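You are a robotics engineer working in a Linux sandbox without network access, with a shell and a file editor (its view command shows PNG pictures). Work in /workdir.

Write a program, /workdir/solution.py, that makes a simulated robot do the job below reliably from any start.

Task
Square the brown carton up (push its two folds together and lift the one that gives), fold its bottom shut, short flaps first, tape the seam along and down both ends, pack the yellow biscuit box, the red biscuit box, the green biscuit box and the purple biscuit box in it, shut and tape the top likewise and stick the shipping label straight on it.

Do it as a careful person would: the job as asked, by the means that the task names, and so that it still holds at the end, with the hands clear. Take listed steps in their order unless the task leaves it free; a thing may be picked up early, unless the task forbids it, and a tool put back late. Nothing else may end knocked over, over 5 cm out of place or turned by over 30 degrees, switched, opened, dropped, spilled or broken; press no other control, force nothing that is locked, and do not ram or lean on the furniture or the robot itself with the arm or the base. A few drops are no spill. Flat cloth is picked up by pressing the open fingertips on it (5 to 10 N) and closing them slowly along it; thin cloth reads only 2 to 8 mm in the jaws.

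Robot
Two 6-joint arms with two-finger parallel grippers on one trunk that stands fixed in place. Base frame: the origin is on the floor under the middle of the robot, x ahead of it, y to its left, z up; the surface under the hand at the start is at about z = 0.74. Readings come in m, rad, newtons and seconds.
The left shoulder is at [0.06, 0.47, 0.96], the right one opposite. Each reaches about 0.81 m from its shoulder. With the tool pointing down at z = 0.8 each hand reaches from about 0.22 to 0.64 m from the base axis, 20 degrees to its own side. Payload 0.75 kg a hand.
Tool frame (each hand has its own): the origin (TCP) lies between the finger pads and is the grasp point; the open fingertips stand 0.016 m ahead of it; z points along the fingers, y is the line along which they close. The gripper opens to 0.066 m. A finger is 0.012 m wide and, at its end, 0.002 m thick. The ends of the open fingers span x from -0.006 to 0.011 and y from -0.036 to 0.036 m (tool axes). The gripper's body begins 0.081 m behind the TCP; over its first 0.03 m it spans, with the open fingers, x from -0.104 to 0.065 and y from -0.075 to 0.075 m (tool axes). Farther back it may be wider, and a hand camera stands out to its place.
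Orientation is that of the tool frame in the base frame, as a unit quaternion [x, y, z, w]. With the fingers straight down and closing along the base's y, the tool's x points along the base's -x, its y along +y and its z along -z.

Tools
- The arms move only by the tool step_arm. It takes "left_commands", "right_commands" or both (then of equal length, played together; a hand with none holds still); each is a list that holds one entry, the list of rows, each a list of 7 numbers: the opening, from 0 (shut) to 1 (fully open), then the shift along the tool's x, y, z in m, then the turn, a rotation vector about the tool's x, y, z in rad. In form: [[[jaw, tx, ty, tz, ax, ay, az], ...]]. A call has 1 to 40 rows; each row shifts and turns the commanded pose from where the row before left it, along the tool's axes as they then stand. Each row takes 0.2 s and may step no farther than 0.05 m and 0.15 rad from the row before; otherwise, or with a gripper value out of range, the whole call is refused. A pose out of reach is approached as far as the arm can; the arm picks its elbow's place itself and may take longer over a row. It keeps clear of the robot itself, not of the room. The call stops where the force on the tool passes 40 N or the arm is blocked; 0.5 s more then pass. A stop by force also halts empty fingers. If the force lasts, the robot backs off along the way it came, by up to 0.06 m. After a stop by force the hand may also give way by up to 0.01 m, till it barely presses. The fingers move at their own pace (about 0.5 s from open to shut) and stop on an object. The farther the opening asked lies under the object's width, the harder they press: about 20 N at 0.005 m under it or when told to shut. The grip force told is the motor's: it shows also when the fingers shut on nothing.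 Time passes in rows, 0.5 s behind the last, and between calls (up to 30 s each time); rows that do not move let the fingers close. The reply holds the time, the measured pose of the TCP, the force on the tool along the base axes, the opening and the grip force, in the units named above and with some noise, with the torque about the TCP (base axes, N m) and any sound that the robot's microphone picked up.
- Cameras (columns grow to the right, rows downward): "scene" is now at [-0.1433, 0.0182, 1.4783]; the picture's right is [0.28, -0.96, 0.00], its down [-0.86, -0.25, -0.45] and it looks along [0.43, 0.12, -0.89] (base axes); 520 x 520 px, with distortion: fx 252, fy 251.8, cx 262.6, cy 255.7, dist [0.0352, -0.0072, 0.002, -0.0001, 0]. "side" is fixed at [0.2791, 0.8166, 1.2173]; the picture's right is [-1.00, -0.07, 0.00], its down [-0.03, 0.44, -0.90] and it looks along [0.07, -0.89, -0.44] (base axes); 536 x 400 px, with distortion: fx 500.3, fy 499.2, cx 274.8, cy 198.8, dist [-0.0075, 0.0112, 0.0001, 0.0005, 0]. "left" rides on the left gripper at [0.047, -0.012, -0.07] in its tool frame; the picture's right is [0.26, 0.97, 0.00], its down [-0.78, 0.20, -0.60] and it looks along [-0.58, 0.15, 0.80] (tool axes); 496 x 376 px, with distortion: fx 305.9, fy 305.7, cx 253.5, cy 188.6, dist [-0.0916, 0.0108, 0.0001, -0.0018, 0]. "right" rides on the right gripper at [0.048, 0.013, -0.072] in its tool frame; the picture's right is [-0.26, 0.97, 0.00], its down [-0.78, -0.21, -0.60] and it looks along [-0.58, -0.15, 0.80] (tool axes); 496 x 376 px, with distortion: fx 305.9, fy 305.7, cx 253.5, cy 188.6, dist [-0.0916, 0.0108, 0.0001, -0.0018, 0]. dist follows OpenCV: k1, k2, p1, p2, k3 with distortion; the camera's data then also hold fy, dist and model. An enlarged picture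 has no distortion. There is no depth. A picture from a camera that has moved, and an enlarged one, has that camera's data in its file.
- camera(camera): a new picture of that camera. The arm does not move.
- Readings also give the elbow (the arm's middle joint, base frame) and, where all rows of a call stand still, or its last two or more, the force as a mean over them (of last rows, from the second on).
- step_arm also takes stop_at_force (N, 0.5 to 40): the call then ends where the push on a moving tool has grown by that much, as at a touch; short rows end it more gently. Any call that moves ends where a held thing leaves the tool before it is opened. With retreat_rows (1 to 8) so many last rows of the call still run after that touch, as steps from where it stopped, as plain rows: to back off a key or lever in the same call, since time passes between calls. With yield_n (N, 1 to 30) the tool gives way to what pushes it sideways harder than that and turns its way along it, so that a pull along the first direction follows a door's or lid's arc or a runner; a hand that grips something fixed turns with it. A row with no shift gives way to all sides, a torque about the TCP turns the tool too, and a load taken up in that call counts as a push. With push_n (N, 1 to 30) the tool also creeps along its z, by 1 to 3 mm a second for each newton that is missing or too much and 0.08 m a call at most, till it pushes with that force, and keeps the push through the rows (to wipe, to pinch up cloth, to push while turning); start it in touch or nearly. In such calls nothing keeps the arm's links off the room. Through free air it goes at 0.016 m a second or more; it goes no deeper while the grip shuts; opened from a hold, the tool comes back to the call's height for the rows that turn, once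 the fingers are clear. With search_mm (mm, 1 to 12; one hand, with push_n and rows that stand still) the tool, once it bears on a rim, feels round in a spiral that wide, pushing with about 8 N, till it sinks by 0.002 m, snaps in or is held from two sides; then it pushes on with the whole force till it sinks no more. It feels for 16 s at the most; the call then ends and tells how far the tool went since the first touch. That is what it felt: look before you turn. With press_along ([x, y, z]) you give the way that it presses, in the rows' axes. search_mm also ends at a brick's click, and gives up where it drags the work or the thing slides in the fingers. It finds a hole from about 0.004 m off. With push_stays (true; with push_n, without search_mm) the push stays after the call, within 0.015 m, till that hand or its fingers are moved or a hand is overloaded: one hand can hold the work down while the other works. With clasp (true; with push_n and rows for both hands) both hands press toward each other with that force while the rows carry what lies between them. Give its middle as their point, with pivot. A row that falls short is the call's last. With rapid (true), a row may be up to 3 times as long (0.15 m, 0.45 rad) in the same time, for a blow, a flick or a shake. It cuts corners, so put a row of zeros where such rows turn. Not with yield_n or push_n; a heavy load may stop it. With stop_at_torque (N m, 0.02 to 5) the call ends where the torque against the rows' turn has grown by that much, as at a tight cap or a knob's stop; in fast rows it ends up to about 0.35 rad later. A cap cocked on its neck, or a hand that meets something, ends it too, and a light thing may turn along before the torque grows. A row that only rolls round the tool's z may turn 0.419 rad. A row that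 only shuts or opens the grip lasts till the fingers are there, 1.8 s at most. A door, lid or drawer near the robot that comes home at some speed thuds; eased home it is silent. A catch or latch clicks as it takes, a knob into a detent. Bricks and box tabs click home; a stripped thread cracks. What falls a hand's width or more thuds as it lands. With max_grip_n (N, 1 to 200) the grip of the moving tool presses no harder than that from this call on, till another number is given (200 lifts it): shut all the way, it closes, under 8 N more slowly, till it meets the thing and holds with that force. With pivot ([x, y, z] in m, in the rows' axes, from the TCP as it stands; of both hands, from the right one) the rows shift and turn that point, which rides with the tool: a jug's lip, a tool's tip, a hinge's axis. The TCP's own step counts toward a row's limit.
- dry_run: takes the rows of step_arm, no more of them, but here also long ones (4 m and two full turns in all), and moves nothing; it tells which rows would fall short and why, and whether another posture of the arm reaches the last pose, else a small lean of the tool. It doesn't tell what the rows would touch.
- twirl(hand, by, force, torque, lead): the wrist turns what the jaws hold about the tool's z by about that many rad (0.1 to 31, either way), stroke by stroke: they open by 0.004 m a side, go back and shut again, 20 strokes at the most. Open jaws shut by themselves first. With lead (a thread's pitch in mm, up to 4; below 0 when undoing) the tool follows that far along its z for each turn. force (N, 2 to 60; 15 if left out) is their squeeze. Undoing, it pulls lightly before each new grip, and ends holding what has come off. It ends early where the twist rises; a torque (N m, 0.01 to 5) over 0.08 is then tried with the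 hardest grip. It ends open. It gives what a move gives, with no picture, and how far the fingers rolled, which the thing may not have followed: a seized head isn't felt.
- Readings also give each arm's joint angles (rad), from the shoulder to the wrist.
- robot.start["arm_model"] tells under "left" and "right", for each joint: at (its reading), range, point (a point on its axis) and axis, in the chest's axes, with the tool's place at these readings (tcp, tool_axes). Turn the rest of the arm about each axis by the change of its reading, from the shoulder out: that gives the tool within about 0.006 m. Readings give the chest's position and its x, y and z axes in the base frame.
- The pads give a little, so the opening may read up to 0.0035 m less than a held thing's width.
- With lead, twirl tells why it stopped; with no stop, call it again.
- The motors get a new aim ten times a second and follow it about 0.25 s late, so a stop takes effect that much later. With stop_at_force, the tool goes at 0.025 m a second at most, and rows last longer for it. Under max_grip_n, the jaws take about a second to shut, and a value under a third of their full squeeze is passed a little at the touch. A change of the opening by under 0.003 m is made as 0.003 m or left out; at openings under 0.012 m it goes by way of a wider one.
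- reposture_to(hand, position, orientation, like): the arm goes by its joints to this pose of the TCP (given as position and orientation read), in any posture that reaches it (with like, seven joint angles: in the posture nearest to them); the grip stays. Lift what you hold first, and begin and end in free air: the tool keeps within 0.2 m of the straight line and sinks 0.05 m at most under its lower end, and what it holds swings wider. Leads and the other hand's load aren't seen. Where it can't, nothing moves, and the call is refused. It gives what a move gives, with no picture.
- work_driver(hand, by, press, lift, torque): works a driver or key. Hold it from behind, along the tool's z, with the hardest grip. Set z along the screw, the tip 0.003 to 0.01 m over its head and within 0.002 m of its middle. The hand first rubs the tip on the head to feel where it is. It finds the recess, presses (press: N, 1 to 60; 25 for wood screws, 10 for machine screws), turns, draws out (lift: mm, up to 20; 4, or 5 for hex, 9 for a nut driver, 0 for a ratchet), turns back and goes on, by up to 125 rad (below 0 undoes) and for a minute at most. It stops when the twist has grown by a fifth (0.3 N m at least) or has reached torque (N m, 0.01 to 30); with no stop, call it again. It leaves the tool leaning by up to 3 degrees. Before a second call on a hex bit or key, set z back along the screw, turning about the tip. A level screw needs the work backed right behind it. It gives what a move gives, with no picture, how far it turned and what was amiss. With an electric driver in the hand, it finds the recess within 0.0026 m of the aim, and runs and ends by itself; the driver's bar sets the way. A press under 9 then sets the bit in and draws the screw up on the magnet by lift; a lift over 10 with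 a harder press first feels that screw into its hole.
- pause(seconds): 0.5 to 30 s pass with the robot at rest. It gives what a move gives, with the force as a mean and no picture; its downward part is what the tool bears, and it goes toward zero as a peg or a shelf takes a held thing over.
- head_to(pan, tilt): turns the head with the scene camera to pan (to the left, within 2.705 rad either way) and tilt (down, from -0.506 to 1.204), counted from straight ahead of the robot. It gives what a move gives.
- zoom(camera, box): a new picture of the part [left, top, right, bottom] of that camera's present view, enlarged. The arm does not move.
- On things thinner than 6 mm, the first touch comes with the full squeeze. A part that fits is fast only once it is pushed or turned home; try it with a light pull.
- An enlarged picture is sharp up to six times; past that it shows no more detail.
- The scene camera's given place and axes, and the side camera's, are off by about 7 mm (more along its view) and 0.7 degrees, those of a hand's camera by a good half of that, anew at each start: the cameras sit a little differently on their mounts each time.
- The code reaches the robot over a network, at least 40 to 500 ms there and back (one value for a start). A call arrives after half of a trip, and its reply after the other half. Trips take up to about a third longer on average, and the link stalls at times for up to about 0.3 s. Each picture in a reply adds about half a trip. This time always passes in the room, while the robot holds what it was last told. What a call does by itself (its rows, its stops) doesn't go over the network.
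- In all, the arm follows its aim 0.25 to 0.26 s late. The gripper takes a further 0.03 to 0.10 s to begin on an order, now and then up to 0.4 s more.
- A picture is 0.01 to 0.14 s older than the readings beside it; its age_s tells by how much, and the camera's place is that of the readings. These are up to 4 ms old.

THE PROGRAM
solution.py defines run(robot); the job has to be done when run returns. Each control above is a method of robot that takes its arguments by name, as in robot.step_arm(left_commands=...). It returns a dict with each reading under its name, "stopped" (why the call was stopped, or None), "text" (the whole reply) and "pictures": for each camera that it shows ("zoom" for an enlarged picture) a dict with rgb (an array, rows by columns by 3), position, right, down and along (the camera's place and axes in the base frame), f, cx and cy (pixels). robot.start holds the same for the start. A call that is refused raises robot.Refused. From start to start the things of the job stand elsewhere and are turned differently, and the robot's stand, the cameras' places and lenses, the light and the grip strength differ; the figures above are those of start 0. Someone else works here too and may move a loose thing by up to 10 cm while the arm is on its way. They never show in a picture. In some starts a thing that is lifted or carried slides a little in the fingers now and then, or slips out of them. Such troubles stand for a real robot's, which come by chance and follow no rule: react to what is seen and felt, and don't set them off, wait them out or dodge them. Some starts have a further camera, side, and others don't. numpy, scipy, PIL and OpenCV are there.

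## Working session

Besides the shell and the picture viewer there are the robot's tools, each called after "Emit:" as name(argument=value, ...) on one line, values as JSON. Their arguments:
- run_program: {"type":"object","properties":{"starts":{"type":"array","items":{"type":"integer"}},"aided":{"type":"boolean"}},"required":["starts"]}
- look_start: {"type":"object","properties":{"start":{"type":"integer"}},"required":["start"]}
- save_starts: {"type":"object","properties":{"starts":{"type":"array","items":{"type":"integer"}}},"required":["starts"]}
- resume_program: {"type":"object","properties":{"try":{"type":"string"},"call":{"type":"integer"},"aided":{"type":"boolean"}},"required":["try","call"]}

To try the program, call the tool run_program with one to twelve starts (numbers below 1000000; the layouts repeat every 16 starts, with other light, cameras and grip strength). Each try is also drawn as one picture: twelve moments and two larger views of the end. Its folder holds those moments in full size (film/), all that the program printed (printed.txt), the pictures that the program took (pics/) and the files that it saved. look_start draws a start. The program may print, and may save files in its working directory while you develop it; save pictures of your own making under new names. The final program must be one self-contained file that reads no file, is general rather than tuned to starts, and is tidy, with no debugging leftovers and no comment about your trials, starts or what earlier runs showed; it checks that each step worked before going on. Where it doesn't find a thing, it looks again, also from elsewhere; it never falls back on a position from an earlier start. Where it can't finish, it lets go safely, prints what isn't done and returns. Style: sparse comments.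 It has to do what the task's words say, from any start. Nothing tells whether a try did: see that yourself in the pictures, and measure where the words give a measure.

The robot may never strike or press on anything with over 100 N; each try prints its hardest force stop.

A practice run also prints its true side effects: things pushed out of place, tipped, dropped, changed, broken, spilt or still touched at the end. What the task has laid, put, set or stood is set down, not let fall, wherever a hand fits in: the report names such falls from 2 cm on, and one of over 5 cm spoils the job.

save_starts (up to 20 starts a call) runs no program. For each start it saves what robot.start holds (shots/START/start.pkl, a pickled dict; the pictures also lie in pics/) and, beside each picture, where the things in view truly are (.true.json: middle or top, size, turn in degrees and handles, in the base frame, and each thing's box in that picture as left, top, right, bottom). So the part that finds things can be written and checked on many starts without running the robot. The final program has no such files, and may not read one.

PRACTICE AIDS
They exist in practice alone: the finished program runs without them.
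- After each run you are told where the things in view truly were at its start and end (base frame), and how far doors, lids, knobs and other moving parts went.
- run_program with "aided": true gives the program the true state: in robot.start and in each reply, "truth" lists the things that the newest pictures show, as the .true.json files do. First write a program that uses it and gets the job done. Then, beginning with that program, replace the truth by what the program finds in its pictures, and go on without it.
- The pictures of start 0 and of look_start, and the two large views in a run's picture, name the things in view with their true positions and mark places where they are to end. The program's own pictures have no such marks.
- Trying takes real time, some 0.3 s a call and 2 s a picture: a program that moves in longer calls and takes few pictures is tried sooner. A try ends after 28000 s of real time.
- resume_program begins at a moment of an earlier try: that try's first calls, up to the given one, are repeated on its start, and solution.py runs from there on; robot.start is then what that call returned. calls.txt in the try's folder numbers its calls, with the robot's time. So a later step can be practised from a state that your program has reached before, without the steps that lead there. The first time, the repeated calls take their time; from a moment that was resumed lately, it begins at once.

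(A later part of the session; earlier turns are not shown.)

```bash
cd /workdir && wc -l src/*.py && ls runs | tail -15
```

```text
   411 src/core.py
   138 src/dev.py
    36 src/exp.py
   162 src/eye.py
   674 src/job.py
   387 src/plan.py
   219 src/room.py
   427 src/sight.py
  2454 total
089_start15
089_start2
089_start4
089_start5
089_start6
090_start16
090_start17
090_start19
090_start22
090_start23
090_start24
090_start26
090_start27
090_start29
090_start31
```

```bash
cd /workdir && cat src/plan.py
```

```text
def apart(A, B):
    """The distance between two places of the carton, a degree counting as two millimetres."""
    return np.linalg.norm((A - B)[:2, 3]) + 0.002 * abs(wrap(yaw_of(A) - yaw_of(B)))


class Job(Moves):
    """The steps of the job; each looks first, so it can be begun again after a mishap."""

    def __init__(self, rig, sight):
        super().__init__(rig, sight)
        self.C, self.next, self.flaps, self.packed, self.needed, self.stack = None, None, OPEN, set(), [], 0.038

    def prepare(self):
        """Find the things, and use them to measure the true geometry of both arms."""
        rig, sight = self.rig, self.sight
        rig.room["unknown"] = Block(flat(0.45, 0, TABLE + 0.04, 0), [0.55, 1.4, 0.08])
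        self.jaws(1.0, rest=0)
        self.rig.park()
        sight.align_head()
        self.survey()
        del rig.room["unknown"]
        before, middle, shots = dict(sight.seen), at(self.C, [0.09, -0.05, 0.01]), {}
        for hand, s in SIGNS:
            shots[hand] = [sight.shoot(hand, q) for q in sight.lookouts(hand, middle + 0.04 * s * Y)]
            self.rig.park(hand)
        self.survey()
        things = [b for name, parts in sight.seen.items() for a, b in zip(before[name], parts) if apart(a.T, b.T) < 0.01]
        for hand, arm in rig.arms.items():
            sight.align_hand(hand, shots[hand], things, middle)
            arm.goal = pose_for(hand, arm.q)

    def survey(self):
        self.G = self.sight.gun()
        self.sight.label()
        for name in BISCUITS:
            self.sight.biscuit(name)
        self.C, _ = self.sight.unsquared(self.C)
        self.sight.surroundings()

    def look(self, C=None, *flaps):
        self.C, self.flaps = self.sight.standing(self.C if C is None else C, *flaps or [self.flaps])
        return self.C

    def find_gun(self):
        """Where the gun lies; if it has been moved, so is, for the most part, the place where it belongs."""
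        left_at, G = self.sight.seen.get("gun"), self.sight.gun()
        if left_at and apart(left_at[0].T, G) > 0.03:
            self.G = blend(self.G, G, 0.65)
        return G

    def watch(self):
        """Look for the things again that are no longer where they were."""
        finders = {name: partial(self.sight.biscuit, name) for name in BISCUITS} | {"gun": self.find_gun, "feeder": self.sight.label}
        for name, find in finders.items():
            try:
                self.sight.confirm(name, 0.012)
            except (Failed, KeyError):
                with suppress(Failed):
                    find()

    def recover(self):
        """After a mishap: stop pushing, put down what is still held and take the hands away."""
        rig = self.rig
        with suppress(Failed):
            rig.move(push=dict.fromkeys(HANDS, 0 * Z), rest=2)
        rig.room.pop("shut carton", None)
        for hand, arm in rig.arms.items():
            if rig.opening(hand) < 0.012 or arm.jaw > 0:
                rig.load[hand] = []
            with suppress(Failed):
                if not rig.load[hand]:
                    rig.go(hand, jaw=np.clip((rig.opening(hand) + 0.015) / 0.066, 0.3, 1), rest=2)
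        for hand in HANDS:
            back = -rig.goal(hand)[:3, 2] * (not rig.load[hand])
            for away in (0.02 * Z + 0.05 * back, 0.05 * Z):
                with suppress(Failed):
                    rig.go(hand, shifted(rig.goal(hand), away), speed=0.08)
        for hand in 2 * sorted(HANDS, key=lambda h: not rig.load[h]):
            with suppress(Failed):
                if rig.load[hand] and rig.load[hand][0].colour:
                    self.put_down(hand, self.taken_at)
                elif rig.load[hand]:
                    rig.enter(hand, carrying(SWING))
                    self.put_gun_back()
                rig.park(hand)

    def around(self, *but):
        return [block for name, block in self.rig.room.items() if name not in but]

    def make_room(self, *work):
        """Think the work through, and set aside the boxes that stand in its way."""
        for _ in BISCUITS:
            trial = self.trial(self.rig.floor)
            for step in work:
                step(trial)
            self.needed = self.needed + trial.rig.swept
            if not trial.rig.in_the_way:
                return
            for name in sorted(trial.rig.in_the_way):
                self.set_aside(name, trial.rig.room["carton"])

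    def set_aside(self, name, carton):
        """Move a box to the nearest free place from which it can be packed into carton."""
        box, others, needed = self.sight.biscuit(name), self.around(name), np.vstack(self.needed)
        ways, fixed = list(islice(grips(box, others, FETCHING), 6)), self.around(*BISCUITS)
        places = ranked(lambda x, y, yaw: np.hypot(x - box.T[0, 3], y - box.T[1, 3]) + 0.001 * abs(yaw),
                        steps(0.24, 0.6, 0.01), steps(-0.3, 0.36, 0.01), (0, -30, 30, -60, 60, 90))
        for x, y, yaw in places:
            there = Block(flat(x, y, box.T[2, 3], yaw), 2 * box.half, name)
            if gap(there.points(), others, False) > 0.01 and there.gap(needed) > 0.012 and any(grips(there, fixed + [carton], PACKING[:24])):
                for (hand, grip), end in product(ways, (0, 180)):
                    T = there.T @ frame(turn(Z, end)) @ inv(hold(grip))
                    if has_room(hand, T, others):
                        self.note("aside", name, hand, x, y, yaw)
                        self.pick(name, hand, grip)
                        self.put_down(hand, T)
                        self.sight.last[name][:3] = x, y, yaw
                        self.rig.park(hand)
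                        self.sight.biscuit(name)
                        return
        raise Failed(f"there is no free place for the {name} box")

    def square_up(self):
        def open_up(job, F):
            job.rig.fits(part(F, [0, -WIDE * cos(angle), 0.005], [0.227, 0.191 + 0.134 * cos(angle), 0.01]))
            usual = np.clip(F[1, 3] + 0.1, 0.02, 0.12)
            ways = ranked(lambda travel, hand: abs(travel - usual) + abs(hand[0]) + 0.002 * hand[1],
                          (0.03, 0.06, 0.09, 0.12), ((0, 0), (-0.025, 0), (-0.025, 15), (-0.025, 21), (-0.025, 27), (-0.035, 27)))
            job.C = job.perform(Job.square, [(F, angle, travel, *hand) for travel, hand in ways])

        def bring(job, goal):
            job.perform(Job.drag, [(F, goal, x, bulge) for bulge in (0, 0.015, 0.03, -0.015) for x in (0, 0.03, 0.06, 0.09) if at(F, [x, -WIDE, 0])[0] > 0.26])
            job.rig.park()

        def rehearse(job, goal):
            open_up(job, goal)
            if apart(goal, F) > 0.01:
                bring(job, goal)
            job.bottom_up()

        F, angle = self.sight.unsquared(self.C)
        if angle < 10:
            goals = [flat(x, round(F[1, 3], 2) + dy, TABLE, yaw) for x, dy, yaw in product((0.335, 0.32, 0.35, 0.308), steps(-0.06, 0.13, 0.01), (0, -6))]
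            goals.sort(key=lambda T: apart(T, F) + 2 * abs(T[0, 3] - 0.335) + 0.004 * abs(yaw_of(T)))
            goal, = self.plan(rehearse, [(T,) for T in [F] * bool(abs(yaw_of(F)) < 9 and 0.3 < F[0, 3] < 0.36) + goals])
            for _ in range(3):
                if apart(goal, F) > 0.012 or apart(goal, F) > 0.003 and self.rating(rehearse, (F,)) < 0.35:
                    bring(self, goal)
                    F, angle = self.sight.unsquared(goal)
                    self.watch()
        self.C = F
        if angle < 74:
            open_up(self, F)
            self.C, angle = self.sight.unsquared(self.C, 85)
        if angle < 74:
            raise Failed("the carton did not stay open")

    def stand_up(self, bottom, places, then=None):
        """Stand the lying carton at the first place that leaves room for what follows."""
        def stand(job, C, pitch):
            job.next = C
            job.stand(lying_frame(F, angle), C, pitch)
            job.look(C, OPEN)

        def rehearse(job, C, pitch):
            stand(job, C, pitch)
            if then:
                then(job)

        if self.next is not None and self.sight.has_become(standing_parts(self.next)):
            self.look(self.next, OPEN)
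        else:
            F, angle = self.sight.lying(self.C, 85, bottom)
            stand(self, *self.plan(rehearse, [(C, pitch) for C in places for pitch in (41, 35)]))

    def bottom_up(self):
        places = ranked(lambda x, y: abs(x - 0.305) + abs(y + 0.025), (0.29, 0.305, 0.32), steps(-0.085, 0.02, 0.015))
        self.stand_up(OPEN, [flat(x, y, UPSIDE_DOWN, 0) for x, y in places])

    def fold(self):
        """Fold the upper flaps, short ones first, and leave the carton where it can be taped."""
        def bend_at(job, middle):
            job.long_flaps(C, bent, middle, middle)

        def fold_long(job, D):
            job.perform(Job.long_flaps, [(C, bent, D, D), (C, bent, middle, D)])
            job.rig.park()
            job.look(D, (45, 85, 45, 85))

        def rehearse(job, D):
            job.C = D
            job.tape()
            fold_long(job, D)

        def places(*options):
            best = ranked(lambda x, y, yaw: abs(x - usual) + abs(y + 0.03) + 0.002 * abs(yaw - 30), *options)
            return [(flat(x, y, C[2, 3], yaw),) for x, y, yaw in best]

        far, _, near, _ = self.flaps
        self.look(None, self.flaps, (far, 85, near, 85), (0, 85, 0, 85), (45, 85, 45, 85))
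        for _ in range(4):
            if min(self.flaps[1::2]) > 76:
                break
            self.short_flaps(self.C)
            self.rig.park()
            self.look(None, (far, 85, near, 85), (far, 0, near, 85), (far, 85, near, 0))
        else:
            raise Failed("the short flaps spring back")
        C, bent = self.C, {s: angle * (abs(angle) > 8) for s, angle in zip((-1, 1), self.flaps[::2])}
        usual = 0.37 if C[2, 3] < UPSIDE_DOWN else 0.32
        middle, = self.plan(bend_at, places(steps(0.29, 0.41, 0.03), steps(-0.1, 0.1, 0.025), (30, 20, 5, -8)))
        fold_long(self, *self.plan(rehearse, places(usual + steps(-0.012, 0.024, 0.012), steps(-0.075, 0.015, 0.015), (30, 24, 36))[:30]))
        if min(self.flaps[::2]) < 28:
            raise Failed("the long flaps did not fold")

    def tape(self):
        def press_and_tack(job, pitch, yaw):
            job.press_shut(C, pitch, yaw)
            job.look(None, SHUT)
            job.take_gun(G)
            job.tack(job.C)

        def pin_and_strip(job, pitch, yaw):
            job.hold_aside(job.C, pitch, yaw)
            for _ in range(3):
                if job.strip(job.look(None, SHUT)):
                    break

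        C, G = self.look(None, self.flaps, (45, 85, 45, 85), (70, 85, 70, 85)), self.find_gun()
        self.perform(press_and_tack, ranked(lambda pitch, yaw: abs(pitch - 32) + 0.5 * abs(yaw), (35, 28, 42, 23), (0, 8, -8, 15, -15, 25, -25)))
        self.perform(pin_and_strip, [(pitch, yaw) for pitch in (36, 30, 42) for yaw in (70, 55, 85)])
        self.put_gun_back()
        self.lift_off("left")
        self.rig.park()
        self.sight.gun()
        self.look(None, SHUT, (45, 85, 45, 85))
        if min(self.flaps[::2]) < 55:
            raise Failed("the tape does not hold the flaps")
        for place in self.sight.untaped(self.C):
            raise Failed(f"the {place} is not taped")

    def put_gun_back(self):
        middle = at(self.G, [0.093, 0, 0])
        self.perform(Job.return_gun, [(motion(middle, -0.015, 0, 0, 0, 0, yaw) @ self.G,) for yaw in (0, -5, -10, 5, -15)])

    def tip_over(self):
        def tip(job, D, *clasp):
            job.slide(C, D)
            job.rig.park()
            job.C = job.look(D, SHUT)
            job.next = flat(0.335, job.C[1, 3], TABLE, yaw_of(job.C))
            job.lay_down(job.C, 0.335, *clasp)
            job.rig.park()
            job.C, _ = job.sight.lying(job.next, 90, SHUT)

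        def rehearse(job, *choice):
            tip(job, *choice)
            job.top_up()

        if self.next is not None and self.sight.has_become(lying_parts(*place_of(self.next), 90, SHUT)):
            self.C, _ = self.sight.lying(self.next, 90, SHUT)
        else:
            C = self.look(None, SHUT)
            places = ranked(lambda y, yaw, clasp: abs(y + 0.01) + 0.004 * abs(yaw) + 0.006 * clasp[0] + 3 * clasp[1],
                            steps(-0.13, 0.11, 0.02), (0, -8, 8), ((6, 0), (10, 0), (10, 0.008)))
            tip(self, *self.plan(rehearse, [(flat(0.335, y, C[2, 3], yaw), *clasp) for y, yaw, clasp in places]))

    def top_up(self):
        def reach_boxes(job):
            job.open_wide()
            job.rig.fits(Block(job.rig.room["carton"].T, 2 * job.rig.room["carton"].half + 0.025))
            job.rig.in_the_way |= {name for name, box in job.rig.room.items() if name in BISCUITS and not any(grips(box, job.around(*BISCUITS), FETCHING))}

        places = ranked(lambda x, y: abs(x - 0.275) + abs(y + 0.015), (0.275, 0.29), steps(-0.06, 0.03, 0.015))
        self.stand_up(SHUT, [flat(x, y, RIGHT_WAY_UP, 0) for x, y in places], reach_boxes)

    def open_wide(self):
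        self.look(None, OPEN, FLARED)
        if self.flaps[0] > -20:
            self.flare(self.C, -self.flaps[0])
            self.look(None, FLARED, OPEN)
        if self.flaps[0] > -20:
            raise Failed("the far flap springs back")

    def pack(self):
        def awkwardness(way):
            return np.abs(np.abs(way[2][:3, 2]) - [sin(18), 0, cos(18)]).sum()

        def fetch(job):
            """Pack the box that is easiest to take, else move one to where it can be packed from."""
            ways = [(name, *way) for name, box in boxes.items() for way in islice(grips(box, job.around(name), PACKING), 1)]
            if not ways:
                return job.set_aside(max(boxes, key=partial(within_reach, job)), job.rig.room["carton"])
            name, hand, grip = min(ways, key=awkwardness)
            job.note("packing", name, hand, np.round(grip[:3, 2], 2))
            job.pick(name, hand, grip)
            slot = len(job.packed)
            if slot == 1:
                job.stack = 0.005 + 2 * boxes[name].half[2]
            job.perform(Job.put_in, [(hand, job.C, SLOTS[slot], job.stack if slot == 3 else 0.0065, lean) for lean in (18, 22, 14)])
            job.rig.park(hand)

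        def within_reach(job, name):
            return any(grips(boxes[name], job.around(name), FETCHING))

        def uncover(job, D):
            job.slide(C, D)
            job.rig.park()
            job.look(D)

        def rehearse(job, D):
            uncover(job, D)
            job.rig.fits(Block(job.rig.room["carton"].T, 2 * job.rig.room["carton"].half + 0.012))
            fetch(job)

        self.needed = [np.zeros((1, 3))]
        for _ in range(3 * len(BISCUITS)):
            C = self.look()
            self.packed = self.packed | self.sight.contents(C)
            if len(self.packed) == len(BISCUITS):
                return
            boxes = {name: self.sight.biscuit(name) for name in BISCUITS if name not in self.packed}
            if any(within_reach(self, name) for name in boxes):
                fetch(self)
            else:
                places = ranked(lambda x, y: abs(x - 0.28) + abs(y - C[1, 3]), (0.28, 0.3), steps(-0.1, 0.08, 0.02))
                uncover(self, *self.plan(rehearse, [(flat(x, y, C[2, 3], 0),) for x, y in places]))
        raise Failed("the boxes do not stay in the carton")

    def stick_label(self):
        def stick(job, side, pitch, yaw):
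            job.peel(L, pitch, yaw)
            job.lay_label(place(job.look(None, SHUT), side), pitch, yaw)
            job.rig.park()

        def place(C, side):
            return C @ flat(0.033 * side, 0, 0.003, -90)

        def stuck():
            C = self.look(None, SHUT)
            return [place(C, side) for side in (-1, 1) if self.sight.whiteness(place(C, side), *LABEL[:2]) > 0.25]

        if not stuck():
            L = self.sight.label()
            self.perform(stick, ranked(lambda side, pitch, yaw: 3.3 * side + abs(pitch - 30) + abs(yaw), (-1, 1), (30, 24, 36, 42), steps(-60, 30, 15)))
        for goal in stuck()[:1]:
            del self.sight.seen["carton"]
            if abs(wrap(yaw_of(self.sight.loose_label(goal, (0.008, 0.008, 8))) - yaw_of(goal))) > 8:
                print("Not done: the label is stuck on crookedly.")
            return
        raise Failed("the label is not on the carton")


SLOTS = (0.053,), (-0.016, 0.02, 0.007), (-0.054,), (0.003,)
WORK = {"finding the things": Job.prepare, "squaring the carton": Job.square_up, "standing it bottom up": Job.bottom_up, "folding the bottom": Job.fold,
        "taping the bottom": Job.tape, "tipping it over": Job.tip_over, "standing it top up": Job.top_up, "opening it wide": Job.open_wide,
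        "packing the boxes": Job.pack, "folding the top": Job.fold, "taping the top": Job.tape, "sticking the label on": Job.stick_label}


def run(robot):
    rig = Rig(robot)
    carry_out(Job(rig, Sight(rig)), 0)


def carry_out(job, first):
    names, work = list(WORK), list(WORK.values())
    packing = work.index(Job.pack)
    for n in range(first, len(work)):
        job.next = None
        for attempt in range(5):
            job.note("step", n, attempt)
            try:
                if 0 < n < packing:
                    job.watch()
                    job.make_room(*work[n:packing if n == 1 else n + 1])
                work[n](job)
                break
            except (Failed, job.rig.robot.Refused) as trouble:
                why = str(trouble)
                job.note("trouble", trouble)
                job.recover()
        else:
            print(f"Stopped because {why}. Not done: {', '.join(names[n:])}.")
            return
    print("Done.")
```

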